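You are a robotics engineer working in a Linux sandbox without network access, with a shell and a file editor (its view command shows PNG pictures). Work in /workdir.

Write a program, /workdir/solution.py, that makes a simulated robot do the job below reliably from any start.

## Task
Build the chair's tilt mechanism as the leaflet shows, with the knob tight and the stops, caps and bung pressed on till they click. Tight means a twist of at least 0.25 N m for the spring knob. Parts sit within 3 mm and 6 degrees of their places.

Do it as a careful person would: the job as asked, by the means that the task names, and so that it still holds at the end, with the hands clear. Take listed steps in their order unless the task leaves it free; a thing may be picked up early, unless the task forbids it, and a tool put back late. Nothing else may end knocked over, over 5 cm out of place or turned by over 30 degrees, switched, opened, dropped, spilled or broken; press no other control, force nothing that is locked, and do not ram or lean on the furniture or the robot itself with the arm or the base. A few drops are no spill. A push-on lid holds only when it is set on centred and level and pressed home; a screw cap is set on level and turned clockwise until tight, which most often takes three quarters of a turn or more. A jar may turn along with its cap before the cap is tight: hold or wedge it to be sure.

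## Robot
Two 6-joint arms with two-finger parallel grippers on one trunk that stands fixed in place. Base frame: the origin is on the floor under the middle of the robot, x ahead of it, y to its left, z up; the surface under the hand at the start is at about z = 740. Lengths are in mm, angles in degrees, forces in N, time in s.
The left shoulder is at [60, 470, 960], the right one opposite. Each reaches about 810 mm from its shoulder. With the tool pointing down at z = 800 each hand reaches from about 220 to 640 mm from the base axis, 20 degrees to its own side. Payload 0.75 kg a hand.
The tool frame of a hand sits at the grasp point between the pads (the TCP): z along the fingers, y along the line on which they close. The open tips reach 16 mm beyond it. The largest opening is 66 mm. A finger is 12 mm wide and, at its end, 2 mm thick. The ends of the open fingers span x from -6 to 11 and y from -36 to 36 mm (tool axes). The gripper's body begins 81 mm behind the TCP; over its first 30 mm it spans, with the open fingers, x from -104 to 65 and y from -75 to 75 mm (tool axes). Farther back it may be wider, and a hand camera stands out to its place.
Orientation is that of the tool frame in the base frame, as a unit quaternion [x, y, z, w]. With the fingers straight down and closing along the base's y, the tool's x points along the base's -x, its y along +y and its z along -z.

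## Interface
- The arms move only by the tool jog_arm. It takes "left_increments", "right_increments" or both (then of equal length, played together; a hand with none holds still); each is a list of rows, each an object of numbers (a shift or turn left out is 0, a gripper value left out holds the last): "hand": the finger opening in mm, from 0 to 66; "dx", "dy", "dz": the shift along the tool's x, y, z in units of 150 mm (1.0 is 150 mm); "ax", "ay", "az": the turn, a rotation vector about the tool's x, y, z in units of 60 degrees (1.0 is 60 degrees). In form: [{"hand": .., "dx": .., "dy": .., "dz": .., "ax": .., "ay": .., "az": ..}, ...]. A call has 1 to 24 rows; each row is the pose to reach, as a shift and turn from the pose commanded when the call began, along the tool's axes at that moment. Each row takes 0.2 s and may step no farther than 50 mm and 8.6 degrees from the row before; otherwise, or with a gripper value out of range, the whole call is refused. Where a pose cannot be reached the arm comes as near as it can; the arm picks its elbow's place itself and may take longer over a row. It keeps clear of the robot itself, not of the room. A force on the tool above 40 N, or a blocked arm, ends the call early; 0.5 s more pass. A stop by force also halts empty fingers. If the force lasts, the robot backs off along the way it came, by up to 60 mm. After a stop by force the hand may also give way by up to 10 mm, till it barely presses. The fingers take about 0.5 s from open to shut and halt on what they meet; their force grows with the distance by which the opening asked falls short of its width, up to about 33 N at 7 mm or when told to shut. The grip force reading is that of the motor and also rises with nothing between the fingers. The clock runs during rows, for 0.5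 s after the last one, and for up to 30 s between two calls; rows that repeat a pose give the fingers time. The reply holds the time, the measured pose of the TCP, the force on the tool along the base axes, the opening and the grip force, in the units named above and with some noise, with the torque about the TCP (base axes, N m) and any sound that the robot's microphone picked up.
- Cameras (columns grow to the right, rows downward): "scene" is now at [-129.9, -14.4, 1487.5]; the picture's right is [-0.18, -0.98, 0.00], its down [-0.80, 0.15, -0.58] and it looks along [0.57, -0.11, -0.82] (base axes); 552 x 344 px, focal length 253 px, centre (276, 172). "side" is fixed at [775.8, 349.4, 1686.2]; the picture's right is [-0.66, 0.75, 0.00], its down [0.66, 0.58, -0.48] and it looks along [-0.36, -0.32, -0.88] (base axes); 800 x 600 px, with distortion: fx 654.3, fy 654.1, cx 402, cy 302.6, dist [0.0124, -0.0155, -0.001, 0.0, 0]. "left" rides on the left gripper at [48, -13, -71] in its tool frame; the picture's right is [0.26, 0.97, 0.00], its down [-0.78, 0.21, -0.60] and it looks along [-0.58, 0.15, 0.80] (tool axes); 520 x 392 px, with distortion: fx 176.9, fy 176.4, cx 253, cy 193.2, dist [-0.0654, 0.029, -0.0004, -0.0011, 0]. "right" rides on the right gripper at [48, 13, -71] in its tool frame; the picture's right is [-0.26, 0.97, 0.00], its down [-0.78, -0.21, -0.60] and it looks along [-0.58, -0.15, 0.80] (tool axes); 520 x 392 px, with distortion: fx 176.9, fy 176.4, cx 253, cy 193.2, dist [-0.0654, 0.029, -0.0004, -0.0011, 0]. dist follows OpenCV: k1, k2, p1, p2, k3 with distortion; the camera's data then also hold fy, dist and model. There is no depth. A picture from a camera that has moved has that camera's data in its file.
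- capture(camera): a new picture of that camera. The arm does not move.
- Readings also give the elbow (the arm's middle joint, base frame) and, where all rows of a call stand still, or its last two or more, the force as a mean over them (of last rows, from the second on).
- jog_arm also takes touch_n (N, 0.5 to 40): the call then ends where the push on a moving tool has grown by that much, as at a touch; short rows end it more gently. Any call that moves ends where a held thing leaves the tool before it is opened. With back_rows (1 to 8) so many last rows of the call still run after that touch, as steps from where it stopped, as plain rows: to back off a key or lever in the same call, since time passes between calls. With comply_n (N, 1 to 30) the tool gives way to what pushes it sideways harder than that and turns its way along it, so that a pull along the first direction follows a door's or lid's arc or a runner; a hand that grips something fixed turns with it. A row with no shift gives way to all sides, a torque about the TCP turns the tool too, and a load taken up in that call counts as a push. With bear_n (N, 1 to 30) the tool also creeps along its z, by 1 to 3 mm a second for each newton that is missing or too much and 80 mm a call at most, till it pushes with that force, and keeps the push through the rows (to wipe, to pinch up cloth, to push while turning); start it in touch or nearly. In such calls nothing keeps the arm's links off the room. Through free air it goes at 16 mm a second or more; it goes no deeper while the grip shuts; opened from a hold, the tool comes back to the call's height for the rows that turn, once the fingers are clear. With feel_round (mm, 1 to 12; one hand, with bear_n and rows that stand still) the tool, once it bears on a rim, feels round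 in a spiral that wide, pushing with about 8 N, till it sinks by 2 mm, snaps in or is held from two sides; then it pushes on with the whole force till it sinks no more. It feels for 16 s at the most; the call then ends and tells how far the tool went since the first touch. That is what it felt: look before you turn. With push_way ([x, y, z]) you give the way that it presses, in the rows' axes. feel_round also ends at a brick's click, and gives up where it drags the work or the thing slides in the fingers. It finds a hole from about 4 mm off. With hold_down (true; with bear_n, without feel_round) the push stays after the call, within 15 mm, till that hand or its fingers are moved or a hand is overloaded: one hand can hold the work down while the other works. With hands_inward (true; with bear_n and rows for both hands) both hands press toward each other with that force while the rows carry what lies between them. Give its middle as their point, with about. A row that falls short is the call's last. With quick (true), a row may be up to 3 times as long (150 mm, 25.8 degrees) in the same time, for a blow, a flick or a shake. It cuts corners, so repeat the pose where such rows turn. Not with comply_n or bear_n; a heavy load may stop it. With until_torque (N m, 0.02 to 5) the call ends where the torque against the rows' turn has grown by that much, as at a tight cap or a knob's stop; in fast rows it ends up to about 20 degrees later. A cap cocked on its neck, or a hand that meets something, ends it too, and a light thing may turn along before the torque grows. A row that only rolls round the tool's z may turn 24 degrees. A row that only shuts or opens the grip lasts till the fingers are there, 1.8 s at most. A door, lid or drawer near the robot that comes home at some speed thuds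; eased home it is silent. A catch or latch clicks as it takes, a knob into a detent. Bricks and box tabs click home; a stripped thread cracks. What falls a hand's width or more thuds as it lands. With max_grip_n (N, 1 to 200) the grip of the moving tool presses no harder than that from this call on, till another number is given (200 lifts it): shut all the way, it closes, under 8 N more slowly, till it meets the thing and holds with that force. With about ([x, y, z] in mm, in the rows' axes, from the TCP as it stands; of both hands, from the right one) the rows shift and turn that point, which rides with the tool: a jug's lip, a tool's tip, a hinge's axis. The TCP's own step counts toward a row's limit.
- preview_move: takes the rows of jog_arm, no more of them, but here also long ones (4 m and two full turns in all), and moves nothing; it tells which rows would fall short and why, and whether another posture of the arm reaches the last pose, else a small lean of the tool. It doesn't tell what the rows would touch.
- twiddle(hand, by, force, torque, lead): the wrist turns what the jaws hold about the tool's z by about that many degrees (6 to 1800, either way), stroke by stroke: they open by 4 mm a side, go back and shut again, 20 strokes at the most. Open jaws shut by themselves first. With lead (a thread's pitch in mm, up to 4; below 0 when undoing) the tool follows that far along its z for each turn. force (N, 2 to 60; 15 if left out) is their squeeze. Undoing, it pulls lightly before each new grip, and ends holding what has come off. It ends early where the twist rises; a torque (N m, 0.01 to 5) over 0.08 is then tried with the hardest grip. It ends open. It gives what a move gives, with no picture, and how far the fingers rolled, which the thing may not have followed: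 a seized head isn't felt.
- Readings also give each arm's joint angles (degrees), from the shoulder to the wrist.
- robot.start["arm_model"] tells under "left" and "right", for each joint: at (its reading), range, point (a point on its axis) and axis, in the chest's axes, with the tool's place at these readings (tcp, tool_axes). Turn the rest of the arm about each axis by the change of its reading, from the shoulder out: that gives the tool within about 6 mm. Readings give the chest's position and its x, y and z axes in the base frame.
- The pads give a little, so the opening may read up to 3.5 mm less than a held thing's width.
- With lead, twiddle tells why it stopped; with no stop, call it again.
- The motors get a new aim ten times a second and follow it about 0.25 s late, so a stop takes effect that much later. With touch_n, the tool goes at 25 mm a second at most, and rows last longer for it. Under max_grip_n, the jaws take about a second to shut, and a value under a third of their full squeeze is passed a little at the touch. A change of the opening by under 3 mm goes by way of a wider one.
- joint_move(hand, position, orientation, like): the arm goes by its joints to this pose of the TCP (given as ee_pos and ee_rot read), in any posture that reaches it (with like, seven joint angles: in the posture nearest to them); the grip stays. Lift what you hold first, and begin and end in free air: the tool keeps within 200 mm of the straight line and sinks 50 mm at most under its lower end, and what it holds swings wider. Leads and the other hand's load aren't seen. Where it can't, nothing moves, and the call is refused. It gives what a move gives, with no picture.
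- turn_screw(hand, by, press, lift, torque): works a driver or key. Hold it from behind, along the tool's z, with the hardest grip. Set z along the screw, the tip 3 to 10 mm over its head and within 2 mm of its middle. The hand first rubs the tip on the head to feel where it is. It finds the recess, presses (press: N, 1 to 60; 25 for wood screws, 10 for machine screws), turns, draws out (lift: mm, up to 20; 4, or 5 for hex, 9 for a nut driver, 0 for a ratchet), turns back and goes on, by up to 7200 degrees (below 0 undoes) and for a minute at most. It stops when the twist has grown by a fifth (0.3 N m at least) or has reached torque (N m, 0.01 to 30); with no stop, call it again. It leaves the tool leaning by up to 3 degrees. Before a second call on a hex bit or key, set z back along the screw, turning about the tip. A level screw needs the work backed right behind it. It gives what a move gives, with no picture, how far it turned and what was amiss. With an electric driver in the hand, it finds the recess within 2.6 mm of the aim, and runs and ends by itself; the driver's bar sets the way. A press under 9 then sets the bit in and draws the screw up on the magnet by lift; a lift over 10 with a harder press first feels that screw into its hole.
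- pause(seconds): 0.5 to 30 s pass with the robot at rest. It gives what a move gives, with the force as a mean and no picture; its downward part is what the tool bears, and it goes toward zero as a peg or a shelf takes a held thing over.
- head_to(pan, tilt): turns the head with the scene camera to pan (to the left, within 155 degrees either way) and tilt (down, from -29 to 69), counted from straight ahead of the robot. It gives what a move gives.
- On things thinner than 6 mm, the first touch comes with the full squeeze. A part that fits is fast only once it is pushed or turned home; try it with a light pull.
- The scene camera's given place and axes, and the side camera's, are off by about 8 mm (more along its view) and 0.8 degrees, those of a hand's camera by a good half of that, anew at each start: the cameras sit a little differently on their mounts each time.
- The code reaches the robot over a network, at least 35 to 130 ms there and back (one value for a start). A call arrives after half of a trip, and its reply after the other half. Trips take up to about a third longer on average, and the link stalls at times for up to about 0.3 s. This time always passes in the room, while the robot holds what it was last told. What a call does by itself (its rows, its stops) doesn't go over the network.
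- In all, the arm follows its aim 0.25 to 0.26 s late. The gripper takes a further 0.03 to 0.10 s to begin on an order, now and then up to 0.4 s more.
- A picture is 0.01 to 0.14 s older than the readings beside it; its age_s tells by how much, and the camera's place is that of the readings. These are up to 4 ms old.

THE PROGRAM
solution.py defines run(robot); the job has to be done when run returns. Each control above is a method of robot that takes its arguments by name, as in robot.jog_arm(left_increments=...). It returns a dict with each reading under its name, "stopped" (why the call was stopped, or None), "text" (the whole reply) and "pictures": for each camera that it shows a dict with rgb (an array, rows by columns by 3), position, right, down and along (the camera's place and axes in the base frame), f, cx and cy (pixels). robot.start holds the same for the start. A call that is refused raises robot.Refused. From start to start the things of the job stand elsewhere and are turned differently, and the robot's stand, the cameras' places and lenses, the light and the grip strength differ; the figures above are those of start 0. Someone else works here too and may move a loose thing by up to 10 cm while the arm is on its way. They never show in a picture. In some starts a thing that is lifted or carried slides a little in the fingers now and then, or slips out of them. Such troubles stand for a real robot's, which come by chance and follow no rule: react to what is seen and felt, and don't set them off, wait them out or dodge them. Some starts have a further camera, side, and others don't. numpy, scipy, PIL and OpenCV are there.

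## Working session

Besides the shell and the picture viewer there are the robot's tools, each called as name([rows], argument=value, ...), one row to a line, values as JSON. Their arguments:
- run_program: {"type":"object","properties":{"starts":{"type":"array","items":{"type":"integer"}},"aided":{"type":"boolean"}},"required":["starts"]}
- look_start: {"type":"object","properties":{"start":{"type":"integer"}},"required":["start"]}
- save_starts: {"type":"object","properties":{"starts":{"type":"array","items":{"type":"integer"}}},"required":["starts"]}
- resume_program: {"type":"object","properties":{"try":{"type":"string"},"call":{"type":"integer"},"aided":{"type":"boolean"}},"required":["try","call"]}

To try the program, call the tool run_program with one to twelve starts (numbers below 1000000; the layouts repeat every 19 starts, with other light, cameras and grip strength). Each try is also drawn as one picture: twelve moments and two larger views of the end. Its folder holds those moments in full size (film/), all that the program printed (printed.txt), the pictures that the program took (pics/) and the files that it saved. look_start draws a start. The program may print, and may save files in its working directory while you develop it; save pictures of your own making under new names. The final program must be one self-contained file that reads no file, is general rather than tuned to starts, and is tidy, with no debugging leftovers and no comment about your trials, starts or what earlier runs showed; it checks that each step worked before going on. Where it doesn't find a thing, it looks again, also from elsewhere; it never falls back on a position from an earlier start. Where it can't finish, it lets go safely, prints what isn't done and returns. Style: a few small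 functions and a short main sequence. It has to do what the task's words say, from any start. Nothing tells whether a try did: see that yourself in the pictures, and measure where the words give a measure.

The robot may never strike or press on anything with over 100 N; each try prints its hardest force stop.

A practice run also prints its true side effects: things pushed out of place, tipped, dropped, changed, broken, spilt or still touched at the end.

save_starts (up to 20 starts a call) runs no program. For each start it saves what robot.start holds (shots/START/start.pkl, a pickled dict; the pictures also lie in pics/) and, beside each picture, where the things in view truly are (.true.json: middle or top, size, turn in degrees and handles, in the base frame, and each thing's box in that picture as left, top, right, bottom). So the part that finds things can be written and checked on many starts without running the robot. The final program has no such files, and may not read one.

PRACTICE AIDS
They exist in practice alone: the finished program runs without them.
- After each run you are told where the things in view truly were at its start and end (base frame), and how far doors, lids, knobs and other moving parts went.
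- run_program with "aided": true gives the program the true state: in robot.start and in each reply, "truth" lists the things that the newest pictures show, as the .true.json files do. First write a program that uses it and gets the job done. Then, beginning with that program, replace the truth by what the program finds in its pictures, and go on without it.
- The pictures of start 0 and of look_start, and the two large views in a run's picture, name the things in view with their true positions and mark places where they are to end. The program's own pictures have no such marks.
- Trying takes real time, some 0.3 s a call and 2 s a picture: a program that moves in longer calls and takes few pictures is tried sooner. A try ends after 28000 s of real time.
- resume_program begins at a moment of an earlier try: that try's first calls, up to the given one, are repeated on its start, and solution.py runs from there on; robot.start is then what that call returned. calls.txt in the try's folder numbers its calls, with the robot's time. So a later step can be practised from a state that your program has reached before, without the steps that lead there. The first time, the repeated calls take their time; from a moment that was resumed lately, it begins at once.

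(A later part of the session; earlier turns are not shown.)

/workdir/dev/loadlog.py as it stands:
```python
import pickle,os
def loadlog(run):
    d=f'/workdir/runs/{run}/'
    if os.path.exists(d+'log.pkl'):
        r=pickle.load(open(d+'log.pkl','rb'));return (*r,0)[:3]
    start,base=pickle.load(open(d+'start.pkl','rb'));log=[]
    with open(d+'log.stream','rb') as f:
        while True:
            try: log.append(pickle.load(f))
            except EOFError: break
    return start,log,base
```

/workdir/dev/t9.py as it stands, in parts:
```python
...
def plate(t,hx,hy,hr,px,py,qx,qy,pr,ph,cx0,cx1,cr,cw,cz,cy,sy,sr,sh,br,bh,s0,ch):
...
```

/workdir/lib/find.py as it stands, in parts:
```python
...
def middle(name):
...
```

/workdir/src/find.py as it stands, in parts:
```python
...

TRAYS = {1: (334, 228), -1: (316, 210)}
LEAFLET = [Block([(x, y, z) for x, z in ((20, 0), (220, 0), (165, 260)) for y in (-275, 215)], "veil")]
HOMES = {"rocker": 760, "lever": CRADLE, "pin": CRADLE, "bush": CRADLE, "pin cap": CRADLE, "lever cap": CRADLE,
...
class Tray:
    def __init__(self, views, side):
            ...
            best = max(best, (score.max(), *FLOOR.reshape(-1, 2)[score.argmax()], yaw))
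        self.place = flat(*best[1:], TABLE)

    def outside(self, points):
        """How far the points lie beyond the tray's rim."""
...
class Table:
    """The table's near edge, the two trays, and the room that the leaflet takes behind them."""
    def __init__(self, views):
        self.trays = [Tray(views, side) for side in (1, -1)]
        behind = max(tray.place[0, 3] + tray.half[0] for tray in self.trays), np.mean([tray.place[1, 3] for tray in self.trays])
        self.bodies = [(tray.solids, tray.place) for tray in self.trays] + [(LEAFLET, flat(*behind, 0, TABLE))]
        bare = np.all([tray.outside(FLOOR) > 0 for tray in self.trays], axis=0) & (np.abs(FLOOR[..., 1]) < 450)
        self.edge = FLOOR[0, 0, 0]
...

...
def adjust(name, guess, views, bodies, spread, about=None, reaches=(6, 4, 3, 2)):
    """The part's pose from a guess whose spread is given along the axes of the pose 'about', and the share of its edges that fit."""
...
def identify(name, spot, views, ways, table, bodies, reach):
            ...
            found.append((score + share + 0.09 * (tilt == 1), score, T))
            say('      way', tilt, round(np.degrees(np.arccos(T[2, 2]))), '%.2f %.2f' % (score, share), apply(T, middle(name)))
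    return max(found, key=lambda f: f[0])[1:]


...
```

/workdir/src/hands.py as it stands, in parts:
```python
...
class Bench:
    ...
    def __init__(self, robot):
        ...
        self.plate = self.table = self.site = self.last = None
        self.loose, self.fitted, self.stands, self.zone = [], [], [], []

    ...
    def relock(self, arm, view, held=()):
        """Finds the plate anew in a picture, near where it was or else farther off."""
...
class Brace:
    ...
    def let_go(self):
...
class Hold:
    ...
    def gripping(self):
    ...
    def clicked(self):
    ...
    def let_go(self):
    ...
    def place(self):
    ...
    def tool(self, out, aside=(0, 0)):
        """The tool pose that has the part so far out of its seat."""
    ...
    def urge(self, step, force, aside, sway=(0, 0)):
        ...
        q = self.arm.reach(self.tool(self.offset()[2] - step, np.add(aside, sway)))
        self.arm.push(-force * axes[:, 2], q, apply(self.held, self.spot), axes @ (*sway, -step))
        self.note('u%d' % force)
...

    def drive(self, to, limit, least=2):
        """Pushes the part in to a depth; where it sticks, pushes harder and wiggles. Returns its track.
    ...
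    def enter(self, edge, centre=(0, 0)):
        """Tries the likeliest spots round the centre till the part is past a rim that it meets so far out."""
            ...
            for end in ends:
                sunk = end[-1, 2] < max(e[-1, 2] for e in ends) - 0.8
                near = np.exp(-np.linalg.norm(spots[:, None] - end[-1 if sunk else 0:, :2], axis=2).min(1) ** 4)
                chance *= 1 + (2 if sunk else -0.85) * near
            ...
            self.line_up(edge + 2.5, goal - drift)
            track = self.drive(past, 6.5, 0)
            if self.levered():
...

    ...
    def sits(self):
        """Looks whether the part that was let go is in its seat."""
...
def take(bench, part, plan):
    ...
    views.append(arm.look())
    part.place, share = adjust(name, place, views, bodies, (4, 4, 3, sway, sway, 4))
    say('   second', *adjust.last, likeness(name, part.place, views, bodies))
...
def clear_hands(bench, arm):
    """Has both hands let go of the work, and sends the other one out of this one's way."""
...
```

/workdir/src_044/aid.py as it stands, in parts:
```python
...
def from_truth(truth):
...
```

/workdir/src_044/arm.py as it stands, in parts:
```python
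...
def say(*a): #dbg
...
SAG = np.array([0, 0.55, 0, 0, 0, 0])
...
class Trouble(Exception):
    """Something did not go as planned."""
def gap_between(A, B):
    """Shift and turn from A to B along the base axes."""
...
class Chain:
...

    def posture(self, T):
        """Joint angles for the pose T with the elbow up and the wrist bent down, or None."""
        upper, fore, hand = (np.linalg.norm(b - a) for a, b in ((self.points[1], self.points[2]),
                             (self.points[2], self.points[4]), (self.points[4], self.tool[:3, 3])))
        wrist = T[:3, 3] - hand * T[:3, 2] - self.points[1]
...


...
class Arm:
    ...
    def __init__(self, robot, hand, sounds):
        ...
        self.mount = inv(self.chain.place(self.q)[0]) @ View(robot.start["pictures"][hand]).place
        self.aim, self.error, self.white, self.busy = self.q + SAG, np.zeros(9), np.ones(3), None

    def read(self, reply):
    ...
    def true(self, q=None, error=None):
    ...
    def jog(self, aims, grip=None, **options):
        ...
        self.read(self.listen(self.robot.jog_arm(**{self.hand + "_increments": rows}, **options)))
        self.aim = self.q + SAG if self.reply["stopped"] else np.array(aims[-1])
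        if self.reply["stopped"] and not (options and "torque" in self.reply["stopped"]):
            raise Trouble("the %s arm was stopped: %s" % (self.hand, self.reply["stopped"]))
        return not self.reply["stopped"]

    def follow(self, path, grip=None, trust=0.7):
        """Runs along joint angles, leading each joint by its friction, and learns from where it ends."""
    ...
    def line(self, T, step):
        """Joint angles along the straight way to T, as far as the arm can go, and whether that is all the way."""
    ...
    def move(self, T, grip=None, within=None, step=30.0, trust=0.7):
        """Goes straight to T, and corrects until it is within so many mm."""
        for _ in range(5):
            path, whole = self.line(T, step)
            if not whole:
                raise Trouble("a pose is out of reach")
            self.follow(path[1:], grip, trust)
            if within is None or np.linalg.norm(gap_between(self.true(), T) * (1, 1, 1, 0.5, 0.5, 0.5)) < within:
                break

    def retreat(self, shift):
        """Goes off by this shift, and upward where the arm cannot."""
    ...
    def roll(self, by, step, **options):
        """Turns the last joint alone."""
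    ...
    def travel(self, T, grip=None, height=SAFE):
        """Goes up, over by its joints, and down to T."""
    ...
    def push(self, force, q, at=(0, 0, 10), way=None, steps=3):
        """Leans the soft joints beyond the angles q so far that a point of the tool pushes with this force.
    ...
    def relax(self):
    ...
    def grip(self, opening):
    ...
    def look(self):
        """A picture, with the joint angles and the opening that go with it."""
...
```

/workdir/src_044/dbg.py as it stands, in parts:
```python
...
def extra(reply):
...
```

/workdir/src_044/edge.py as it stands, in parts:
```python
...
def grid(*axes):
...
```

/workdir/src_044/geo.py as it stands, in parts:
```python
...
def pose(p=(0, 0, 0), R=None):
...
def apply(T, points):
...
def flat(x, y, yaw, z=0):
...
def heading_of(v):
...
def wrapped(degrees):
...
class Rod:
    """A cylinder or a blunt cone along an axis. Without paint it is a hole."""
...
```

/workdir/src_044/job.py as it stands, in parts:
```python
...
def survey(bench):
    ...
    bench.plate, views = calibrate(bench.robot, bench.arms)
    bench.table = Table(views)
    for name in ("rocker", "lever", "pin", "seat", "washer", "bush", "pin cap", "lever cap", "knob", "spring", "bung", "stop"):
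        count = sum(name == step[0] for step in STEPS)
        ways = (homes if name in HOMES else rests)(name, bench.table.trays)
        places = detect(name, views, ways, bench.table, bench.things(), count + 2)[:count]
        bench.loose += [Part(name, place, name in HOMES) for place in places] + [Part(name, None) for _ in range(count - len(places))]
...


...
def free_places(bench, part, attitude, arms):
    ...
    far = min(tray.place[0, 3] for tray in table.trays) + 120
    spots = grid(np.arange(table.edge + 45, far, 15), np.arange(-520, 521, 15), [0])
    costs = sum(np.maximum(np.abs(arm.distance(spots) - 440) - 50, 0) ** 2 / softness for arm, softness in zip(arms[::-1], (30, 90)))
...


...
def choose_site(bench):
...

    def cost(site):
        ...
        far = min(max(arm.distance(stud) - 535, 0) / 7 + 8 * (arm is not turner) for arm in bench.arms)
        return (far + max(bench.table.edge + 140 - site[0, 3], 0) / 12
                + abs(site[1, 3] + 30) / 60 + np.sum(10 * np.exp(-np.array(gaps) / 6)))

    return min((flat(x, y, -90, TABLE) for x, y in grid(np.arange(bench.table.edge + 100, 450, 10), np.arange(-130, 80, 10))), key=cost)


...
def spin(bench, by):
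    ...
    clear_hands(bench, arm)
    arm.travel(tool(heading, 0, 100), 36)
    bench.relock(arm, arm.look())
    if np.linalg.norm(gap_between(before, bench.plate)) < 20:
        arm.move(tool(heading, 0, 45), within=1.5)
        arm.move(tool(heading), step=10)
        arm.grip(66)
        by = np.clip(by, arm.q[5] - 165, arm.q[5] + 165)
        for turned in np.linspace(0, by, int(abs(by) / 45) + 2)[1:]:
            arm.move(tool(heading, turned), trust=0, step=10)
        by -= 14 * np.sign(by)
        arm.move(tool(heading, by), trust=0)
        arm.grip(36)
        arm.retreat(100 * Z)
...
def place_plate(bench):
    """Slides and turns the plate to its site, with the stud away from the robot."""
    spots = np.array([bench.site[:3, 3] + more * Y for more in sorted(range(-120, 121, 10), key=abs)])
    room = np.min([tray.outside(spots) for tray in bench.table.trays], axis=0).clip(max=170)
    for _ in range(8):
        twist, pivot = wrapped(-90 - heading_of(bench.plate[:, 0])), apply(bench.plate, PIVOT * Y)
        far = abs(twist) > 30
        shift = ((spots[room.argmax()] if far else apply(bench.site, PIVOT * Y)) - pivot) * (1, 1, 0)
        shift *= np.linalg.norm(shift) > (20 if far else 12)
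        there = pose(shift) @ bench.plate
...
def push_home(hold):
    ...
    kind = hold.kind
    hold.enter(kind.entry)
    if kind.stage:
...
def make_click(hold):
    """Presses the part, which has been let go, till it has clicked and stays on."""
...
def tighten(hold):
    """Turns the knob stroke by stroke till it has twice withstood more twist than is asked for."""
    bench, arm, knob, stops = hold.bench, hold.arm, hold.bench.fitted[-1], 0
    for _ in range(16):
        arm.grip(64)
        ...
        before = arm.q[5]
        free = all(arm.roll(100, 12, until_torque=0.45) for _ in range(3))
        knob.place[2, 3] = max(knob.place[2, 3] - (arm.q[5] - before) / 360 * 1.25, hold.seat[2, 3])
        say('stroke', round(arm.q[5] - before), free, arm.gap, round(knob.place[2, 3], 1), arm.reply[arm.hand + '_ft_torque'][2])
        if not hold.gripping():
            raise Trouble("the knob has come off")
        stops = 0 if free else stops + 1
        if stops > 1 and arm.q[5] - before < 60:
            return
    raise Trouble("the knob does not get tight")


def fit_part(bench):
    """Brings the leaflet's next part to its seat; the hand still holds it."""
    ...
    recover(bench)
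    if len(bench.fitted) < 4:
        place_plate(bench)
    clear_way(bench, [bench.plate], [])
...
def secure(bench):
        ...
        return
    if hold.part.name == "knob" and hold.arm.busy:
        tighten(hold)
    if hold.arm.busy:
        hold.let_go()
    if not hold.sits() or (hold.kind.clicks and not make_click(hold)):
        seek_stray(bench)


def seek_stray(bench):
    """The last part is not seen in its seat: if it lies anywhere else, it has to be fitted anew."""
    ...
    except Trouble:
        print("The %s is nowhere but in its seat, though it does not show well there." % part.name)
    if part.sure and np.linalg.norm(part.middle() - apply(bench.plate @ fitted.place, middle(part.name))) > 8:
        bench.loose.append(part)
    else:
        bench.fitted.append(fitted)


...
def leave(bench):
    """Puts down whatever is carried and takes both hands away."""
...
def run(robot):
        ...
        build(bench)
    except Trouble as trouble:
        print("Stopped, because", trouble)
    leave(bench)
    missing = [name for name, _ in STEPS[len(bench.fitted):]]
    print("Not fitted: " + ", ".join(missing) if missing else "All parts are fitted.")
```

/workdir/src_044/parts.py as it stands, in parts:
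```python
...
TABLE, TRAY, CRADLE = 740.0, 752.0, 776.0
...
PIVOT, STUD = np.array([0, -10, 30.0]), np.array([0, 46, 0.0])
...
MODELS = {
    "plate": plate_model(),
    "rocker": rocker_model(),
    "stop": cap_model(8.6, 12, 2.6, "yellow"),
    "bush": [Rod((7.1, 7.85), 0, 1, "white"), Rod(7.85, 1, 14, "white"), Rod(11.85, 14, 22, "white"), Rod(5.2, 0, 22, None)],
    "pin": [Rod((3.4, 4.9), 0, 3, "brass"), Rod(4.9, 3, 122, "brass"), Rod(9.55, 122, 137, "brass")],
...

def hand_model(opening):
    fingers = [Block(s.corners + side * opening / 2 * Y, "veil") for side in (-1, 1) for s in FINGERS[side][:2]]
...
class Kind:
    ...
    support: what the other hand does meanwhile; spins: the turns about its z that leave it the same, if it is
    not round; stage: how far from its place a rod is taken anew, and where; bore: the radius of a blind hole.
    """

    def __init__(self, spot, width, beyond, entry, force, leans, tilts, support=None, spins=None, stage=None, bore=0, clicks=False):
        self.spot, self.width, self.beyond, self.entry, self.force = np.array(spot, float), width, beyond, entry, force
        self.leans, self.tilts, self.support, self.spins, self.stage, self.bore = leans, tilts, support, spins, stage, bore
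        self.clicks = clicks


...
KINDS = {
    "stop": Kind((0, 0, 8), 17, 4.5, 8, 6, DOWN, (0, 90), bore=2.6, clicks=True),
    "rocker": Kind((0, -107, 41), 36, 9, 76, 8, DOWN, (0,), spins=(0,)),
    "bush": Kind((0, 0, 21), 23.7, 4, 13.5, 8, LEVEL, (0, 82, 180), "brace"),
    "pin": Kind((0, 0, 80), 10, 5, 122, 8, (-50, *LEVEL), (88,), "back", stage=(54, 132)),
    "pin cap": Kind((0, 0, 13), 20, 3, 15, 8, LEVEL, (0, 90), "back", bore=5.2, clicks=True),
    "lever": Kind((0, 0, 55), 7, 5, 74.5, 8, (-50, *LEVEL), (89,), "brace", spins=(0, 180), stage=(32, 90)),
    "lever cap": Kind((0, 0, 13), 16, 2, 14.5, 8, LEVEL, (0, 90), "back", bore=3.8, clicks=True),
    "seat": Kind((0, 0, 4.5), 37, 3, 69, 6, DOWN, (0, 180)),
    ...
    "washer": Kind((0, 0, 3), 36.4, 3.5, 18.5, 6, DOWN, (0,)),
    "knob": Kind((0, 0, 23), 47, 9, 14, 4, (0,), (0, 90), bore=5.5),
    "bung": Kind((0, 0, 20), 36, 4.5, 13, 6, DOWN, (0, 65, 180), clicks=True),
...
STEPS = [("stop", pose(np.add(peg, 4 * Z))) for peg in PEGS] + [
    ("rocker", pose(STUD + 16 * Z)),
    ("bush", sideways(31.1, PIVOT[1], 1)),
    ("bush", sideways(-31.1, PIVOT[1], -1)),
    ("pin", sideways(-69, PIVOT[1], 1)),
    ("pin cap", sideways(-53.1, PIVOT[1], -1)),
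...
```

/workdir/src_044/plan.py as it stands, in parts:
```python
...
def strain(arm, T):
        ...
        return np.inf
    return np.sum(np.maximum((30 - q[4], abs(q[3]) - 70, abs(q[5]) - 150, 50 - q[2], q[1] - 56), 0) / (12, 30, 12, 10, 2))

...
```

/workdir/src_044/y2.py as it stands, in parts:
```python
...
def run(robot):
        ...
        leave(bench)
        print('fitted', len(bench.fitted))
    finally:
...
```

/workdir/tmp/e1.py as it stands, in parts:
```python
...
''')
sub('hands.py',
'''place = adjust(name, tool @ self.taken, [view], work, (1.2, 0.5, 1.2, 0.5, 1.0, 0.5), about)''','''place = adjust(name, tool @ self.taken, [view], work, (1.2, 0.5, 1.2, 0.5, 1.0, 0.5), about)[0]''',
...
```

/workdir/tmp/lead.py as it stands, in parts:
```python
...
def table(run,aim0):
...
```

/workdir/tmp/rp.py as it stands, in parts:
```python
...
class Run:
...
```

```bash
cd /workdir; for r in runs/043* runs/044*; do awk '/===== 3 fit_part/{c=1} /===== 3 secure/{c=0} c==1' $r/out.txt | grep " u[0-9]" | tr -d '[]' | awk -v r=$r '$4<62 && $4>35 {x+=$2;y+=$3;n++} END{if(n)printf "%s %.1f %.1f\n", r, x/n,y/n}'; done; grep -h "TRUE rocker" runs/044*/out.txt
```

```text
runs/044_start57 -1.3 -0.9
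runs/044_start58 -0.4 -3.1
runs/044_start60 -1.0 -1.7
runs/044_start61 -1.0 -1.3
runs/044_start62 -0.3 -1.2
runs/044_start65 -0.1 -1.8
runs/044_start71 -1.3 -3.4
runs/044_start72 -0.5 -1.4
runs/044_start73 -0.5 -1.4
runs/044_start74 -0.6 -2.8
runs/044_start75 -0.4 -1.9
   TRUE rocker [-0.4  1.   0. ] yaw 0.0 tilt 0 plate [377.0, -89.0] -93.0
   TRUE rocker [ 0.8 -1.   0. ] yaw 1.0 tilt 0 plate [397.0, -45.0] -92.0
   TRUE rocker [ 0.2 -0.  -0. ] yaw 0.0 tilt 0 plate [380.0, -65.0] -88.0
   TRUE rocker [0.7 1.  0. ] yaw 0.0 tilt 0 plate [298.0, -65.0] -85.0
   TRUE rocker [ 0.5 -0.   0. ] yaw 0.0 tilt 0 plate [357.0, -61.0] -86.0
   TRUE rocker [ 0.8  0.  -0. ] yaw 0.0 tilt 0 plate [412.0, -113.0] -92.0
   TRUE rocker [ 0.3 -1.  -0. ] yaw 0.0 tilt 0 plate [367.0, -116.0] -87.0
   TRUE rocker [0.4 1.1 0. ] yaw 0.0 tilt 0 plate [320.0, -33.0] -94.0
   TRUE rocker [-0.2 -1.   0. ] yaw 0.0 tilt 0 plate [359.0, -71.0] -92.0
   TRUE rocker [-0.4 -0.9  0. ] yaw 0.0 tilt 0 plate [356.0, -57.0] -84.0
   TRUE rocker [0.6 1.  0. ] yaw 1.0 tilt 0 plate [363.0, -121.0] -93.0
```

```bash
cd /workdir/tmp; cat > q.py <<'E'
from rp import *
import find
for run in ('044_start58','044_start62','044_start72','044_start75','044_start71'):
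    R=Run(run,10000);b=R.b
    N=[n for n in R.notes if sum(i[0]=='pin cap' for i in n[4])and any(i[0]=='plate' for i in n[4])]
    res=[]
    for n in N[::3]:
        v=R.view(n[0]+1);items=[(nm,v.place@T) for nm,T in n[4]]
        P=dict(items)['plate'];G=P@STEPS[3][1]
        others=[(MODELS[nm],T) for nm,T in items if nm!='rocker']
        T,s=adjust('rocker',G,[v],others,(3,3,0.3,0.3,1,0.3),G)
        res.append(np.r_[adjust.last[0],s*10])
    res=np.array(res);print(run,np.median(res,0),res.std(0),len(res))
E
python q.py
```

```text
044_start58 [-0.7  0.2  0.1  0.   0.5  0.9  8.1] [0.7 0.8 0.2 0.3 0.7 0.4 1.1] 12
044_start62 [-0.9 -0.   0.2  0.1  1.1  1.   8.3] [0.6 0.3 0.1 0.2 0.8 0.4 1.2] 12
044_start72 [-0.4  0.4  0.1  0.   0.2  0.6  7.6] [0.6 0.6 0.1 0.2 0.6 0.3 1. ] 12
044_start75 [-0.5  0.1  0.1 -0.1  0.2  0.8  7.8] [0.7 0.4 0.2 0.2 0.5 0.3 1.1] 12
044_start71 [-0.8 -0.3  0.2  0.1  0.6  0.7  7.5] [0.5 0.5 0.1 0.2 0.7 0.4 1. ] 10
```

```bash
cd /workdir/tmp; cat > e3.py <<'E'
from sub import sub
sub('parts.py',
'''    not round; stage: how far from its place a rod is taken anew, and where; bore: the radius of a blind hole.
''','''    not round; stage: how far from its place a rod is taken anew, and where; bore: whether it has a blind hole;
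    aim: where the search for the way in begins.
''',
'''    def __init__(self, spot, width, beyond, entry, force, leans, tilts, support=None, spins=None, stage=None, bore=0, clicks=False):''',
'''    def __init__(self, spot, width, beyond, entry, force, leans, tilts,
                 support=None, spins=None, stage=None, bore=False, clicks=False, aim=(0, 0)):''',
'''        self.clicks = clicks
''','''        self.clicks, self.aim = clicks, aim
''',
'bore=2.6','bore=True','bore=5.2','bore=True','bore=3.8','bore=True','bore=5.5','bore=True',
'''(0,), spins=(0,)),''','''(0,), spins=(0,), aim=(-0.5, -1.7)),''')
sub('arm.py',
'''        self.aim, self.error, self.white, self.busy = self.q + SAG, np.zeros(9), np.ones(3), None
''','''        self.aim, self.error, self.white, self.busy, self.wall = self.q + SAG, np.zeros(9), np.ones(3), None, 640
''',
'''    def posture(self, T):
        q = self.chain.posture(pose(-self.error[6:]) @ T)
        return None if q is None else q - self.error[:6]
''','''    def leeway(self, T):
        """How far the hand and the wrist stay from a wall beside the table, and from the robot's own front."""
        return min(self.wall - (apply(T, HAND_BOUNDS)[:, 1] * self.side).max(), max(T[0, 3] - 240, T[2, 3] - 865))

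    def posture(self, T):
        q = self.chain.posture(pose(-self.error[6:]) @ T) if self.leeway(T) > 0 else None
        return None if q is None else q - self.error[:6]
''',
'''        self.aim = self.q + SAG if self.reply["stopped"] else np.array(aims[-1])
        if self.reply["stopped"] and not (options and "torque" in self.reply["stopped"]):
            raise Trouble("the %s arm was stopped: %s" % (self.hand, self.reply["stopped"]))
        return not self.reply["stopped"]
''','''        short = "out of reach" in self.reply["text"] and np.abs(self.q + SAG - aims[-1]).max() > 2
        stopped = self.reply["stopped"] or (short and "out of reach")
        self.aim = self.q + SAG if stopped else np.array(aims[-1])
        if stopped and not (options and "torque" in stopped):
            raise Trouble("the %s arm was stopped: %s" % (self.hand, stopped))
        return not stopped
''',
'''        """Goes straight to T, and corrects until it is within so many mm."""
        for _ in range(5):
            path, whole = self.line(T, step)
            if not whole:
                raise Trouble("a pose is out of reach")
            self.follow(path[1:], grip, trust)
            if within is None or np.linalg.norm(gap_between(self.true(), T) * (1, 1, 1, 0.5, 0.5, 0.5)) < within:
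                break
''','''        """Goes straight to T, and corrects until it is within so many mm; tells whether the way was free."""
        miss = np.inf
        for _ in range(5):
            path, whole = self.line(T, step)
            if not whole:
                raise Trouble("a pose is out of reach")
            self.follow(path[1:], grip, trust)
            miss, before = np.linalg.norm(gap_between(self.true(), T) * (1, 1, 1, 0.5, 0.5, 0.5)), miss
            if within is None or miss < within:
                break
            if miss > max(5, 0.8 * before):
                say('   BLOCKED', gap_between(self.true(), T), '#%d' % self.robot.n)
                self.relax()
                return False
        return True
''')
sub('parts.py',
'''def hand_model(opening):''','''HAND_BOUNDS = np.vstack([grid((-35, 35), (-75, 75), (-81, -150)), grid((-104, 66), (-30, 30), (-100, -150)),
                         grid((-45, 45), (-45, 45), (-WRIST + 30, -WRIST - 30))])


def hand_model(opening):''')
sub('plan.py',
'''    return np.sum(np.maximum((30 - q[4], abs(q[3]) - 70, abs(q[5]) - 150, 50 - q[2], q[1] - 56), 0) / (12, 30, 12, 10, 2))''',
'''    beyond = 30 - q[4], abs(q[3]) - 70, abs(q[5]) - 150, 50 - q[2], q[1] - 56, 30 - arm.leeway(T)
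    return np.sum(np.maximum(beyond, 0) / (12, 30, 12, 10, 2, 3))''')
sub('find.py',
'''TRAYS = {1: (334, 228), -1: (316, 210)}
''','''TRAYS = {1: (321, 229), -1: (319, 211)}
TRAY_PEGS = {1: [(30, 50, 3), (30, -15, 3), (30, -79, 3)], -1: [(31, -3, 11), (116, -52, 5)]}
''',
'''        self.place = flat(*best[1:], TABLE)
''','''        self.place = flat(*best[1:], TABLE)
        self.pegs = [([Rod(r, 12, 19, "wood", (x, y, 0))], self.place) for x, y, r in TRAY_PEGS[side]]
''',
'''        behind = max(tray.place[0, 3] + tray.half[0] for tray in self.trays), np.mean([tray.place[1, 3] for tray in self.trays])
        self.bodies = [(tray.solids, tray.place) for tray in self.trays] + [(LEAFLET, flat(*behind, 0, TABLE))]
''','''        self.middle = np.mean([tray.place[1, 3] for tray in self.trays])
        behind = max(tray.place[0, 3] + tray.half[0] for tray in self.trays)
        self.bodies = [(tray.solids, tray.place) for tray in self.trays] + [(LEAFLET, flat(behind, self.middle, 0, TABLE))]
''')
sub('hands.py',
'''self.arm.push(-force * axes[:, 2], q, apply(self.held, self.spot), axes @ (*sway, -step))''','''self.arm.push(-force * axes[:, 2], q, apply(self.held, self.lead), axes @ (*sway, -step))''',
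'''                sunk = end[-1, 2] < max(e[-1, 2] for e in ends) - 0.8
''','''                sunk = end[-1, 2] < max(e[-1, 2] for e in ends) - 0.8 and not self.spot[:2].any()
''',
'''track = self.drive(past, 6.5, 0)''','''track = self.drive(past, 5 if self.spot[:2].any() else 6.5, 0)''')
sub('job.py',
'''    bench.table = Table(views)
    for name in ("rocker",''','''    bench.table = Table(views)
    bench.loose, bench.stands = [], [peg for tray in bench.table.trays for peg in tray.pegs]
    for arm in bench.arms:
        arm.wall = 680 + arm.side * bench.table.middle
    for name in ("rocker",''',
'''np.arange(table.edge + 45, far, 15)''','''np.arange(max(table.edge + 45, 290), far, 15)''',
'''        return (far + max(bench.table.edge + 140 - site[0, 3], 0) / 12''','''        return (far + max(max(bench.table.edge + 140, 360) - site[0, 3], 0) / 12''',
'''    return min((flat(x, y, -90, TABLE) for x, y in grid(np.arange(bench.table.edge + 100, 450, 10), np.arange(-130, 80, 10))), key=cost)''',
'''    spots = grid(np.arange(max(bench.table.edge + 100, 345), 450, 10), np.arange(-130, 80, 10))
    return min((flat(x, y, -90, TABLE) for x, y in spots), key=cost)''',
'''    arm.travel(tool(heading, 0, 100), 36)
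    bench.relock(arm, arm.look())
    if np.linalg.norm(gap_between(before, bench.plate)) < 20:
        arm.move(tool(heading, 0, 45), within=1.5)
        arm.move(tool(heading), step=10)
        arm.grip(66)
''','''    arm.travel(tool(heading, 0, 100), 36)
    bench.relock(arm, arm.look())
    if np.linalg.norm(gap_between(before, bench.plate)) < 20:
        arm.move(tool(heading, 0, 45), 12, 1.5)
        if not arm.move(tool(heading), within=3, step=10):
            arm.retreat(100 * Z)
            raise Trouble("the fingers did not get between the cheeks")
        arm.grip(66)
''',
'''        arm.move(tool(heading, by), trust=0)
        arm.grip(36)''','''        arm.move(tool(heading, by), trust=0)
        arm.grip(12)''',
'''    hold.enter(kind.entry)''','''    hold.enter(kind.entry, kind.aim)''',
'''        free = all(arm.roll(100, 12, until_torque=0.45) for _ in range(3))
''','''        free = arm.roll(295, 12.4, until_torque=0.4)
''',
'''        if stops > 1 and arm.q[5] - before < 60:
''','''        if stops > 1 and arm.q[5] - before < 60 and knob.place[2, 3] < hold.seat[2, 3] + 5:
''',
'''    if hold.part.name == "knob" and hold.arm.busy:
        tighten(hold)
    if hold.arm.busy:
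        hold.let_go()
    if not hold.sits() or (hold.kind.clicks and not make_click(hold)):
        seek_stray(bench)
''','''    if hold.part.name == "knob":
        return tighten(hold)
    if hold.arm.busy:
        hold.let_go()
    if not hold.sits() or (hold.kind.clicks and not make_click(hold)):
        seek_stray(bench)
''',
'''knob.place[2, 3] < hold.seat[2, 3] + 5:
            return
''','''knob.place[2, 3] < hold.seat[2, 3] + 5:
            return hold.let_go()
''')
E
python e3.py; cd /workdir; python - <<'E'
import sys;sys.path.insert(0,'src');sys.path.append('dev')
import pickle,numpy as np
from loadlog import loadlog
st,log,b=loadlog('044_start57')
m=st['arm_model']['right'];print(np.linalg.norm(np.array(m['tcp'])-np.array(m['point'][5])), m['range'])
E
```

```text
199.74068188528847 [[-175.0, 175.0], [-104.0, 70.0], [0.0, 0.0], [2.0, 178.0], [-175.0, 175.0], [-105.0, 126.0], [-175.0, 175.0]]
```

```bash
cd /workdir; cat > tmp/q.py <<'E'
import sys,glob,collections;sys.path.insert(0,'src');sys.path.append('dev')
from loadlog import loadlog
from dbg import *
for r in sorted(glob.glob('runs/04[234]*')):
    try: st,log,b=loadlog(r[5:])
    except Exception as e: continue
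    steps=[(int(l.split('#')[1]),l.split()[1:3]) for l in open(r+'/out.txt') if l.startswith('=====')]
    snd=[(n+1+b,l[7:]) for n,(name,k,o) in enumerate(log) for l in extra(o) if l.startswith('heard')]
    for n,(name,k,o) in enumerate(log):
        for l in extra(o):
            if 'pop' in l or 'left the tool' in l:
                m=n+1+b;h='left' if 'left_increments' in k else 'right'
                print(r[5:],m,[s for s in steps if s[0]<m][-1],h,l[:70],np.round(o[h+'_ee_pos']),[s for s in snd if abs(s[0]-m)<25])
E
python tmp/q.py | cut -c1-260
```

```text
Traceback (most recent call last):
  File "/workdir/tmp/q.py", line 3, in <module>
    from dbg import *
  File "/workdir/src/dbg.py", line 1, in <module>
    from arm import *
  File "/workdir/src/arm.py", line 1, in <module>
    from parts import *
  File "/workdir/src/parts.py", line 92, in <module>
    grid((-45, 45), (-45, 45), (-WRIST + 30, -WRIST - 30))])
                                 ^^^^^
NameError: name 'WRIST' is not defined
```

```bash
cd /workdir; sed -i 's/(-WRIST + 30, -WRIST - 30)/(-170, -230)/' src/parts.py; python tmp/q.py | cut -c1-260
```

```text
042_start15 78 (60, ['0', 'stop']) right stopped in row 6 (right hand): the held thing left the tool; the comma [ 311. -179.  800.] []
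042_start15 162 (78, ['0', 'stop']) left heard: pop [253.  -3. 766.] [(161, 'snap'), (162, 'pop')]
042_start15 258 (241, ['3', 'rocker']) left stopped in row 8 (left hand): the held thing left the tool; the comman [530. 248. 914.] [(235, 'snap')]
043_start41 187 (151, ['1', 'stop']) left heard: pop [290. -81. 762.] [(186, 'snap'), (187, 'pop')]
043_start41 232 (192, ['2', 'stop']) left heard: pop [448. -62. 759.] [(231, 'snap'), (232, 'pop')]
043_start56 901 (886, ['13', 'knob']) right stopped in row 6 (right hand): the held thing left the tool; the comma [ 498. -396.  818.] []
044_start60 201 (169, ['1', 'fit_part']) left heard: pop [308. -82. 766.] [(200, 'snap'), (201, 'pop'), (213, 'snap')]
044_start61 1098 (1034, ['13', 'secure']) right stopped in row 5 (right hand): the held thing left the tool; the comma [320. -46. 847.] []
044_start65 335 (272, ['2', 'fit_part']) right heard: pop [ 502. -136.  757.] [(334, 'snap'), (335, 'pop'), (343, 'snap')]
044_start71 149 (56, ['0', 'fit_part']) left heard: pop [292. -98. 764.] [(148, 'snap'), (149, 'pop'), (159, 'snap')]
044_start71 291 (221, ['2', 'fit_part']) right heard: pop [ 458. -125.  764.] [(290, 'snap'), (291, 'pop'), (302, 'snap')]
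044_start71 989 (916, ['13', 'secure']) right stopped in row 9 (right hand): the held thing left the tool; the comma [400. -98. 851.] []
```

```bash
cd /workdir/tmp; cat > e4.py <<'E'
from sub import sub
sub('job.py',
'''    """Slides and turns the plate to its site, with the stud away from the robot."""
''','''    """Slides the plate to its site and, while the rocker is not in, turns its stud away from the robot."""
    built = len(bench.fitted) > 3
''',
'''wrapped(-90 - heading_of(bench.plate[:, 0])), apply(bench.plate, PIVOT * Y)''','''wrapped(-90 - heading_of(bench.plate[:, 0])) * (not built), apply(bench.plate, PIVOT * Y)''',
'''> (20 if far else 12)''','''> (45 if built else 20 if far else 12)''',
'''    if len(bench.fitted) < 4:
        place_plate(bench)''','''    if len(bench.fitted) < 11 and KINDS[name].support != "back":
        place_plate(bench)''',
'''    """Turns the knob stroke by stroke till it has twice withstood more twist than is asked for."""
    bench, arm, knob, stops = hold.bench, hold.arm, hold.bench.fitted[-1], 0
''','''    """Turns the knob stroke by stroke till it has twice withstood more twist than is asked for; tells whether it did."""
    bench, arm, knob, stops = hold.bench, hold.arm, hold.bench.fitted[-1], 0
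    if not arm.busy:
        clear_hands(bench, arm)
        arm.travel(hold.tool(50), 64)
''',
'''        if not hold.gripping():
            raise Trouble("the knob has come off")
        stops = 0 if free else stops + 1
        if stops > 1 and arm.q[5] - before < 60 and knob.place[2, 3] < hold.seat[2, 3] + 5:
            return hold.let_go()
    raise Trouble("the knob does not get tight")
''','''        stops = 0 if free else stops + 1
        tight = stops > 1 and arm.q[5] - before < 60 and knob.place[2, 3] < hold.seat[2, 3] + 5
        if tight or not hold.gripping():
            break
    hold.let_go()
    return tight
''',
'''    if hold.part.name == "knob":
        return tighten(hold)
    if hold.arm.busy:
        hold.let_go()
    if not hold.sits() or (hold.kind.clicks and not make_click(hold)):
        seek_stray(bench)


def seek_stray(bench):
    """The last part is not seen in its seat: if it lies anywhere else, it has to be fitted anew."""
''','''    if hold.part.name == "knob":
        if not tighten(hold) and (hold.sits() or not strayed(bench)):
            raise Trouble("the knob does not get tight")
        return
    if hold.arm.busy:
        hold.let_go()
    if (not hold.sits() or (hold.kind.clicks and not make_click(hold))) and strayed(bench):
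        return
    if hold.kind.clicks and not hold.clicked():
        bench.doubts.append("the %s was not heard to click" % hold.part.name)


def strayed(bench):
    """The last part is not seen in its seat: tells whether it lies anywhere else, so that it has to be fitted anew."""
''',
'''        print("The %s is nowhere but in its seat, though it does not show well there." % part.name)
    if part.sure and np.linalg.norm(part.middle() - apply(bench.plate @ fitted.place, middle(part.name))) > 8:
        bench.loose.append(part)
    else:
        bench.fitted.append(fitted)
''','''        bench.doubts.append("the %s does not show well in its seat, nor anywhere else" % part.name)
    away = part.sure and np.linalg.norm(part.middle() - apply(bench.plate @ fitted.place, middle(part.name))) > 8
    if away:
        bench.loose.append(part)
    else:
        bench.fitted.append(fitted)
    return away
''',
'''    except Trouble as trouble:
        print("Stopped, because", trouble)
    leave(bench)
    missing = [name for name, _ in STEPS[len(bench.fitted):]]
    print("Not fitted: " + ", ".join(missing) if missing else "All parts are fitted.")''',
'''    except Trouble as trouble:
        bench.doubts.append(str(trouble))
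    leave(bench)
    undone = bench.doubts + ["the %s is not fitted" % name for name, _ in STEPS[len(bench.fitted):]]
    print("Not done: " + "; ".join(undone) if undone else "The mechanism is built.")''')
sub('hands.py','''self.loose, self.fitted, self.stands, self.zone = [], [], [], []''','''self.loose, self.fitted, self.stands, self.zone, self.doubts = [], [], [], [], []''')
sub('y2.py',"""        print('fitted', len(bench.fitted))""","""        print('fitted', len(bench.fitted), bench.doubts)""")
sub('find.py',"""            say('      way', tilt, round(np.degrees(np.arccos(T[2, 2]))), '%.2f %.2f' % (score, share), apply(T, middle(name)))
""","")
sub('hands.py','''part.place, share = adjust(name, place, views, bodies, (4, 4, 3, sway, sway, 4))''','''part.place = adjust(name, place, views, bodies, (4, 4, 3, sway, sway, 4))[0]''')
E
python e4.py; cat mock.py; cat sv.py
```

```text
"""dry run of the plans on true layouts, no pictures"""
import sys,pickle,time,os
sys.path.insert(0,'/workdir');sys.path.insert(0,'/workdir/tmp')
src=open('/workdir/solution.py').read()
g={'__name__':'sol'};exec(compile(src,'solution.py','exec'),g);globals().update({k:v for k,v in g.items() if not k.startswith('__')})
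from truth import truth
VERB=os.environ.get('V')
def say(*a):
    if VERB or a[0] in('TROUBLE',) or (isinstance(a[0],str) and a[0].split()[0:1] in(['plans'],['drag'],['spin'],['laying'],['edge'],['brace'],['HIT']) ): LOG.append(' '.join(str(x) for x in a))
np.set_printoptions(legacy='1.25',precision=0)
g['say']=say;g['verify']=g['noted']=g['checkpoint']=lambda *a:None;g['extra']=lambda r:[]
class R:
    n=0;Refused=KeyError
def jog(self,aims,grip=None,**o):
    R.n+=1;last=self.aim
    for a in aims:
        d=gap_between(self.chain.place(last)[0],self.chain.place(a)[0]);last=a
        assert np.linalg.norm(d[:3])<50 and (np.linalg.norm(d[3:])<8.6 or np.linalg.norm(d[:3])<1),d
        assert np.all(np.abs(a)[5]<178),a
        self.q=np.clip(self.q,a-SAG-PLAY,a-SAG+PLAY)
        pts=apply(self.true(),hand_shell(self.gap if grip is None or grip==0 else grip));other=B.other(self)
        near=[p for p in B.loose if p.place is not None and np.linalg.norm(p.middle()-self.true()[:3,3])<70]
        held=self.busy.part if isinstance(self.busy,Hold) else None
        bodies=[('table',GROUND),('hand',(hand_model(other.gap),other.true())),('plate',B.work()[0])]+[('tray',b) for b in B.table.bodies]+[(p.name,(MODELS[p.name],p.place)) for p in B.loose if p not in near and p is not held and p.place is not None]
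        for n,b in bodies:
            c=clearance(pts,b)
            fn=[f.name for f in __import__('traceback').extract_stack() if f.filename=='solution.py'] if c<-2 else 0
            if c<-2 and not {'push','let_go'}&set(fn) and not(n=='plate' and ('spin' in fn or 'drag' in fn or 'steady' in fn)): 
                s='HIT %s %s %s'%(self.hand,n,fn[1:4])
                if s not in LOG: LOG.append(s)
    assert len(aims)<=24
    self.aim=np.array(aims[-1])
    if grip is not None:
        self.gap=grip
        if grip==0 and hasattr(R,'closing'): self.gap=R.closing
    self.reply={'text':'',self.hand+'_ft_torque':[0,0,0]}
    return 'until_torque' not in o
Arm.jog=jog
oc=Hold.close
def close(s,place): R.closing=s.kind.width;oc(s,place)
Hold.close=close
class V: place=np.eye(4)
Arm.look=lambda s:V();Bench.relock=lambda *a:None
g['likeness']=lambda n,p,v,b,m=np.eye(4)[None],w=1:1-np.linalg.norm(m[:,:3,3],axis=1)/100
def adj(n,p,*a,**k): return p
Hold.sits=lambda s:True;adj.last=();g['adjust']=adj
def ident(name,spot,*a):
    p=min((p for p in B.loose if p.name==name),key=lambda p:np.linalg.norm(p.middle()[:2]-spot))
    P=p.place;t=np.degrees(np.arccos(np.clip(P[2,2],-1,1)))
    if getattr(p,'laid',0):
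        tilt=min(p.kind.tilts,key=lambda a:abs(a-t));c=p.middle();z=TRAY if any(tr.outside(c)<0 for tr in B.table.trays) else TABLE
        P=pose((*c[:2],z))@resting(name,tilt,heading_of(-P[:3,2]) if tilt%180 else heading_of(P[:,0]))
    return 1,P
g['identify']=ident;g['bore_seen']=lambda *a:1
od=Hold.set_down
def sd(s,p): od(s,p);s.part.laid=1
Hold.set_down=sd
g['start_thread']=lambda h:(h.line_up(18,(0,0)),h.drive(9,4,0),h.arm.roll(290,20))
def tight(h):
    h.arm.grip(64);h.arm.roll(-150-h.arm.q[5],22);h.arm.roll(300,22)
g['tighten']=tight
def one(i,seed=0):
    global B,LOG
    LOG=[];t0=time.time();R.n=0;rng=np.random.default_rng(seed+i)
    R.start=pickle.load(open(f'/workdir/shots/{i}/start.pkl','rb'));T=truth(i);B=Bench(R)
    t=thing(T,'cheek plate');B.plate=flat(*t['centre'][:2],t['yaw'],TABLE)
    ro,pin,se=thing(T,'socket rocker'),thing(T,'pivot pin'),thing(T,'spring seat')
    B.table=Table.__new__(Table);B.table.trays=[]
    for side,c,yaw,off in((1,ro['centre'],ro['yaw'],(-122,0,0)),(-1,pin['centre'],se['yaw']+90,(117,3,0))):
        tr=Tray.__new__(Tray);tr.side,tr.half=side,np.divide(TRAYS[side],2);tr.place=flat(*c[:2],yaw,TABLE)@pose(off)
        tr.solids=[box(tr.half[0]*np.array((-1,1)),tr.half[1]*np.array((-1,1)),(0,12),'wood')];B.table.trays.append(tr)
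    B.table.bodies=[(t.solids,t.place) for t in B.table.trays]+[(LEAFLET,flat(max(t.place[0,3]+t.half[0] for t in B.table.trays),np.mean([t.place[1,3] for t in B.table.trays]),0,TABLE))];B.table.edge=min(t.place[0,3]-t.half[0] for t in B.table.trays)-30
    B.loose=from_truth(T)
    for p in B.loose:
        if p.name in HOMES: p.sure=True;B.stands.append(stand_under(p.name,p.place))
        else:
            t=thing(T,[k for k,v in NAMES.items() if v==p.name][0],p.middle())
            Rm=turn(Z,rng.uniform(0,360))@turn(Y,-t['tilt']);p.place=pose(t['centre']-Rm@middle(p.name),Rm)
    B.site=choose_site(B);say('edge',round(B.table.edge),'site',B.site[:2,3])
    for a in B.arms: a.park(66)
    fails=0
    while len(B.fitted)<15 and fails<2:
        k=len(B.fitted)
        try: fit_part(B);secure(B);fails=0
        except Trouble as e:
            import traceback;say('TROUBLE',k,e,[f.name for f in traceback.extract_tb(e.__traceback__)][2:]);fails+=1
    print('=====',i,'fitted',len(B.fitted),'calls',R.n,round(time.time()-t0),'s');print('\n'.join(LOG))
for i in sys.argv[1:]: one(int(i))
from rp import *
import time,glob
from load import load
for m in (job,find): m.say=lambda *a:None
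for run in sys.argv[1:]:
    t0=time.time()
    if run.startswith('041'):
        plate,views,close,truth=load(f'/workdir/runs/{run}');B=Bench.__new__(Bench);B.robot=None
        B.arms=[Arm(type('R',(),{'start':pickle.load(open('/workdir/shots/0/start.pkl','rb'))}),h,[]) for h in('left','right')]
    else:
        r=Run(run);B=r.b;n=min(int(f.split('_')[-1][:-4]) for f in glob.glob(f'/workdir/runs/{run}/state_*'));views=r.views(1,n)[-26:];plate=B.plate;truth=views[-1].truth
        T={}
        for v in views:
            for t in v.truth: T[t['name'],round(t['centre'][0]/30),round(t['centre'][1]/30)]=t
        truth=list(T.values())
    B.loose,B.fitted,B.stands,B.zone=[],[],[],[]
    job.calibrate=lambda *a:(plate,views);job.survey(B);out=[]
    for p in B.loose:
        L=[t for t in truth if NAMES.get(t['name'])==p.name]
        e=min([np.linalg.norm(p.middle()-t['centre']) for t in L]+[999]) if p.place is not None else 999
        if e>7: out.append((p.name,round(e)))
    print(run,out,B.table.edge,B.site[:2,3],round(time.time()-t0))
```

```bash
cd /workdir; python build.py aid y2; cd tmp; python - <<'E'
s=open('mock.py').read()
s=s.replace("def adj(n,p,*a,**k): return p","def adj(n,p,*a,**k): return p,1")
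s=s.replace("h.arm.roll(300,22)","h.arm.roll(295,12.4);h.let_go();return True")
s=s.replace("B.table.trays.append(tr)","B.table.trays.append(tr);B.stands+=[([Rod(r,12,19,'wood',(x,y,0))],tr.place) for x,y,r in TRAY_PEGS[side]]")
s=s.replace("    B.loose=from_truth(T)\n","    B.loose=from_truth(T)\n    for a in B.arms: a.wall=680+a.side*np.mean([t.place[1,3] for t in B.table.trays])\n")
open('mock.py','w').write(s)
E
export OMP_NUM_THREADS=1; (python sv.py $(cd ../runs; ls -d 044* 041*) > sv.txt 2>&1 & python mock.py 0 17 9 4 > m.txt 2>&1; wait); cat sv.txt; grep -v "^plans\|HIT.*press" m.txt | cut -c1-150
```

```text
041_start19 [('knob', 7)] 275.0 [375. -80.] 9
041_start22 [] 222.5 [365. -70.] 10
041_start23 [] 177.5 [365. -70.] 9
041_start28 [('pin', 7), ('seat', 7), ('lever cap', 8), ('spring', 7), ('stop', 10)] 275.0 [ 405. -100.] 11
Traceback (most recent call last):
  File "/workdir/tmp/sv.py", line 8, in <module>
    plate,views,close,truth=load(f'/workdir/runs/{run}');B=Bench.__new__(Bench);B.robot=None
                            ~~~~^^^^^^^^^^^^^^^^^^^^^^^^
  File "/workdir/tmp/load.py", line 8, in load
    plate,views,close,truth=pickle.load(open(path+'/views.pkl','rb'))
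                                        ~~~~^^^^^^^^^^^^^^^^^^^^^^^^
FileNotFoundError: [Errno 2] No such file or directory: '/workdir/runs/041_start33/views.pkl'
===== 0 fitted 2 calls 88 6 s
edge 265 site [375. -80.]
drag right [0.0, 46.0, 60.0, 60.0, -10.0] [-150.  -50.    0.] 15.9
spin right 131 90 87.23402194065488
TROUBLE 0 a pose is out of reach ['make_click', 'press', 'move']
HIT left table ['make_ready', 'locate', 'inspect']
HIT left plate ['make_ready', 'locate', 'inspect']
TROUBLE 1 a pose is out of reach ['make_click', 'press', 'urge', 'reach']
===== 17 fitted 15 calls 711 55 s
edge 248 site [358. -60.]
   laying 0 right [ 518. -310.  752.] 0.2
drag right [-38.2, -10.0, 13.0, -90.0, 0.0] [-128.   32.    0.] 8.4
spin right -192 90 192.67308549811685
drag right [-38.2, -10.0, 13.0, -90.0, 0.0] [-10. -10.  -0.] 8.2
spin right -42 270 28.52444620143811
   laying 0 left [ 428. -190.  740.] None
   laying 0 left [352. 110. 740.] None
   laying 0 left [412.  80. 740.] None
   laying 0 right [ 458. -190.  740.] None
   laying 0 right [ 532. -250.  752.] None
   laying 0 right [ 412. -400.  752.] None
   laying 1 left [ 429. -184.  749.] None
   laying 1 left [354. 116. 749.] 13.2
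   laying 1 left [414.  86. 749.] 13.2
   laying 1 right [ 459. -184.  749.] None
   laying 1 right [ 534. -244.  761.] None
   laying 1 right [ 414. -394.  761.] None
   laying 2 left [ 429. -196.  749.] None
   laying 2 left [354. 104. 749.] 14.8
   laying 2 left [414.  74. 749.] 14.2
   laying 2 right [ 459. -196.  749.] None
   laying 2 right [ 534. -256.  761.] None
   laying 2 right [ 414. -406.  761.] None
   laying 0 left [ 428. -190.  740.] None
   laying 0 left [352. 110. 740.] 9.3
TROUBLE 2 a pose is out of reach ['make_click', 'press', 'urge', 'reach']
HIT left table ['take', 'travel', 'follow']
HIT left plate ['take', 'travel', 'follow']
brace left 2.0 (-62, 18, 4) 240 0
brace right 1.8 (62, 40, 4) 150 0
brace right 4.7 (62, -88, 4) 90 15
   laying 0 right [ 532. -325.  752.] 0.3
   laying 0 right [ 532. -325.  752.] 1.1
===== 9 fitted 15 calls 670 47 s
edge 295 site [ 405. -100.]
   laying 0 right [ 460. -445.  752.] 4.6
   laying 0 right [ 580. -370.  752.] 0.3
drag left [0.0, 46.0, 60.0, 60.0, -20.0] [-136.  -89.    0.] 17.0
spin right -169 270 163.92478021481605
TROUBLE 0 a pose is out of reach ['make_click', 'press', 'urge', 'reach']
HIT left table ['make_ready', 'locate', 'inspect']
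HIT left plate ['make_ready', 'locate', 'inspect']
   laying 0 left [415.  80. 740.] 12.6
   laying 0 left [475.  35. 740.] 12.6
   laying 0 left [ 475. -235.  740.] None
   laying 0 right [ 490. -235.  740.] None
   laying 0 right [ 460. -445.  752.] None
   laying 0 right [ 550. -235.  740.] None
TROUBLE 2 a pose is out of reach ['make_click', 'press', 'urge', 'reach']
HIT right table ['steady', 'clear_hands', 'park']
HIT right tray ['steady', 'clear_hands', 'park']
brace left 6.6 (-62, 18, 4) 270 30
brace right 1.9 (62, 40, 4) 180 0
brace right 2.9 (62, -88, 4) 90 0
   laying 0 right [ 595. -220.  740.] 14.1
===== 4 fitted 15 calls 664 44 s
edge 198 site [365. -70.]
   laying 0 left [380. 125. 740.] 6.5
drag right [38.2, -10.0, 13.0, -90.0, 0.0] [-7. 99.  0.] 8.4
spin right -186 90 190.5954151272307
spin right -40 270 28.77199033765136
TROUBLE 1 a pose is out of reach ['make_click', 'press', 'urge', 'reach']
HIT left table ['make_ready', 'locate', 'inspect']
HIT left plate ['make_ready', 'locate', 'inspect']
   laying 0 left [425.  65. 740.] 14.9
   laying 0 left [ 440. -205.  740.] None
   laying 0 left [380. 110. 740.] 14.4
   laying 0 right [ 470. -205.  740.] None
   laying 0 right [ 485. -325.  752.] None
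   laying 0 right [ 485. -385.  752.] None
brace left 4.1 (-62, 18, 4) 270 15
brace right 1.9 (62, 40, 4) 180 0
brace right 4.8 (62, -88, 4) 90 15
```

```bash
cd /workdir/tmp; export OMP_NUM_THREADS=1; L=($(cd ../runs; ls -d 044*)); (python sv.py ${L[@]:0:6} > sv.txt 2>&1 & python sv.py ${L[@]:6:6} > sv2.txt 2>&1; wait); cat sv.txt sv2.txt
```

```text
044_start57 [] 272.5 [372.5 -80. ] 12
044_start58 [] 277.5 [407.5 -50. ] 11
044_start60 [('lever cap', 7)] 222.5 [365. -70.] 12
044_start61 [] 150.0 [365. -70.] 11
044_start62 [] 225.0 [355. -60.] 12
044_start65 [('washer', 8), ('stop', 8), ('stop', 9)] 272.5 [ 412.5 -110. ] 12
044_start66 [('rocker', 8), ('pin', 11), ('seat', 9), ('washer', 12), ('bush', 11), ('pin cap', 8), ('lever cap', 12), ('knob', 8), ('spring', 11), ('bung', 9), ('stop', 9), ('stop', 12)] 277.5 [ 407.5 -100. ] 12
044_start71 [('pin', 9), ('seat', 8), ('washer', 9), ('bush', 7), ('lever cap', 8), ('knob', 9), ('spring', 14), ('bung', 9)] 217.5 [ 365. -120.] 12
044_start72 [] 185.0 [345. -30.] 12
044_start73 [('rocker', 12), ('lever', 11), ('pin', 16), ('seat', 17), ('washer', 18), ('bush', 16), ('bush', 11), ('pin cap', 9), ('lever cap', 17), ('knob', 16), ('spring', 19), ('bung', 15), ('stop', 14), ('stop', 14), ('stop', 16)] 235.0 [365. -60.] 12
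044_start74 [('rocker', 8), ('lever', 9), ('washer', 8), ('bush', 8), ('pin cap', 7), ('knob', 10), ('stop', 8), ('stop', 10)] 225.0 [355. -60.] 12
044_start75 [('pin', 12), ('seat', 10), ('washer', 11), ('bush', 9), ('lever cap', 9), ('knob', 9), ('bung', 10), ('stop', 7)] 220.0 [ 365. -120.] 11
```

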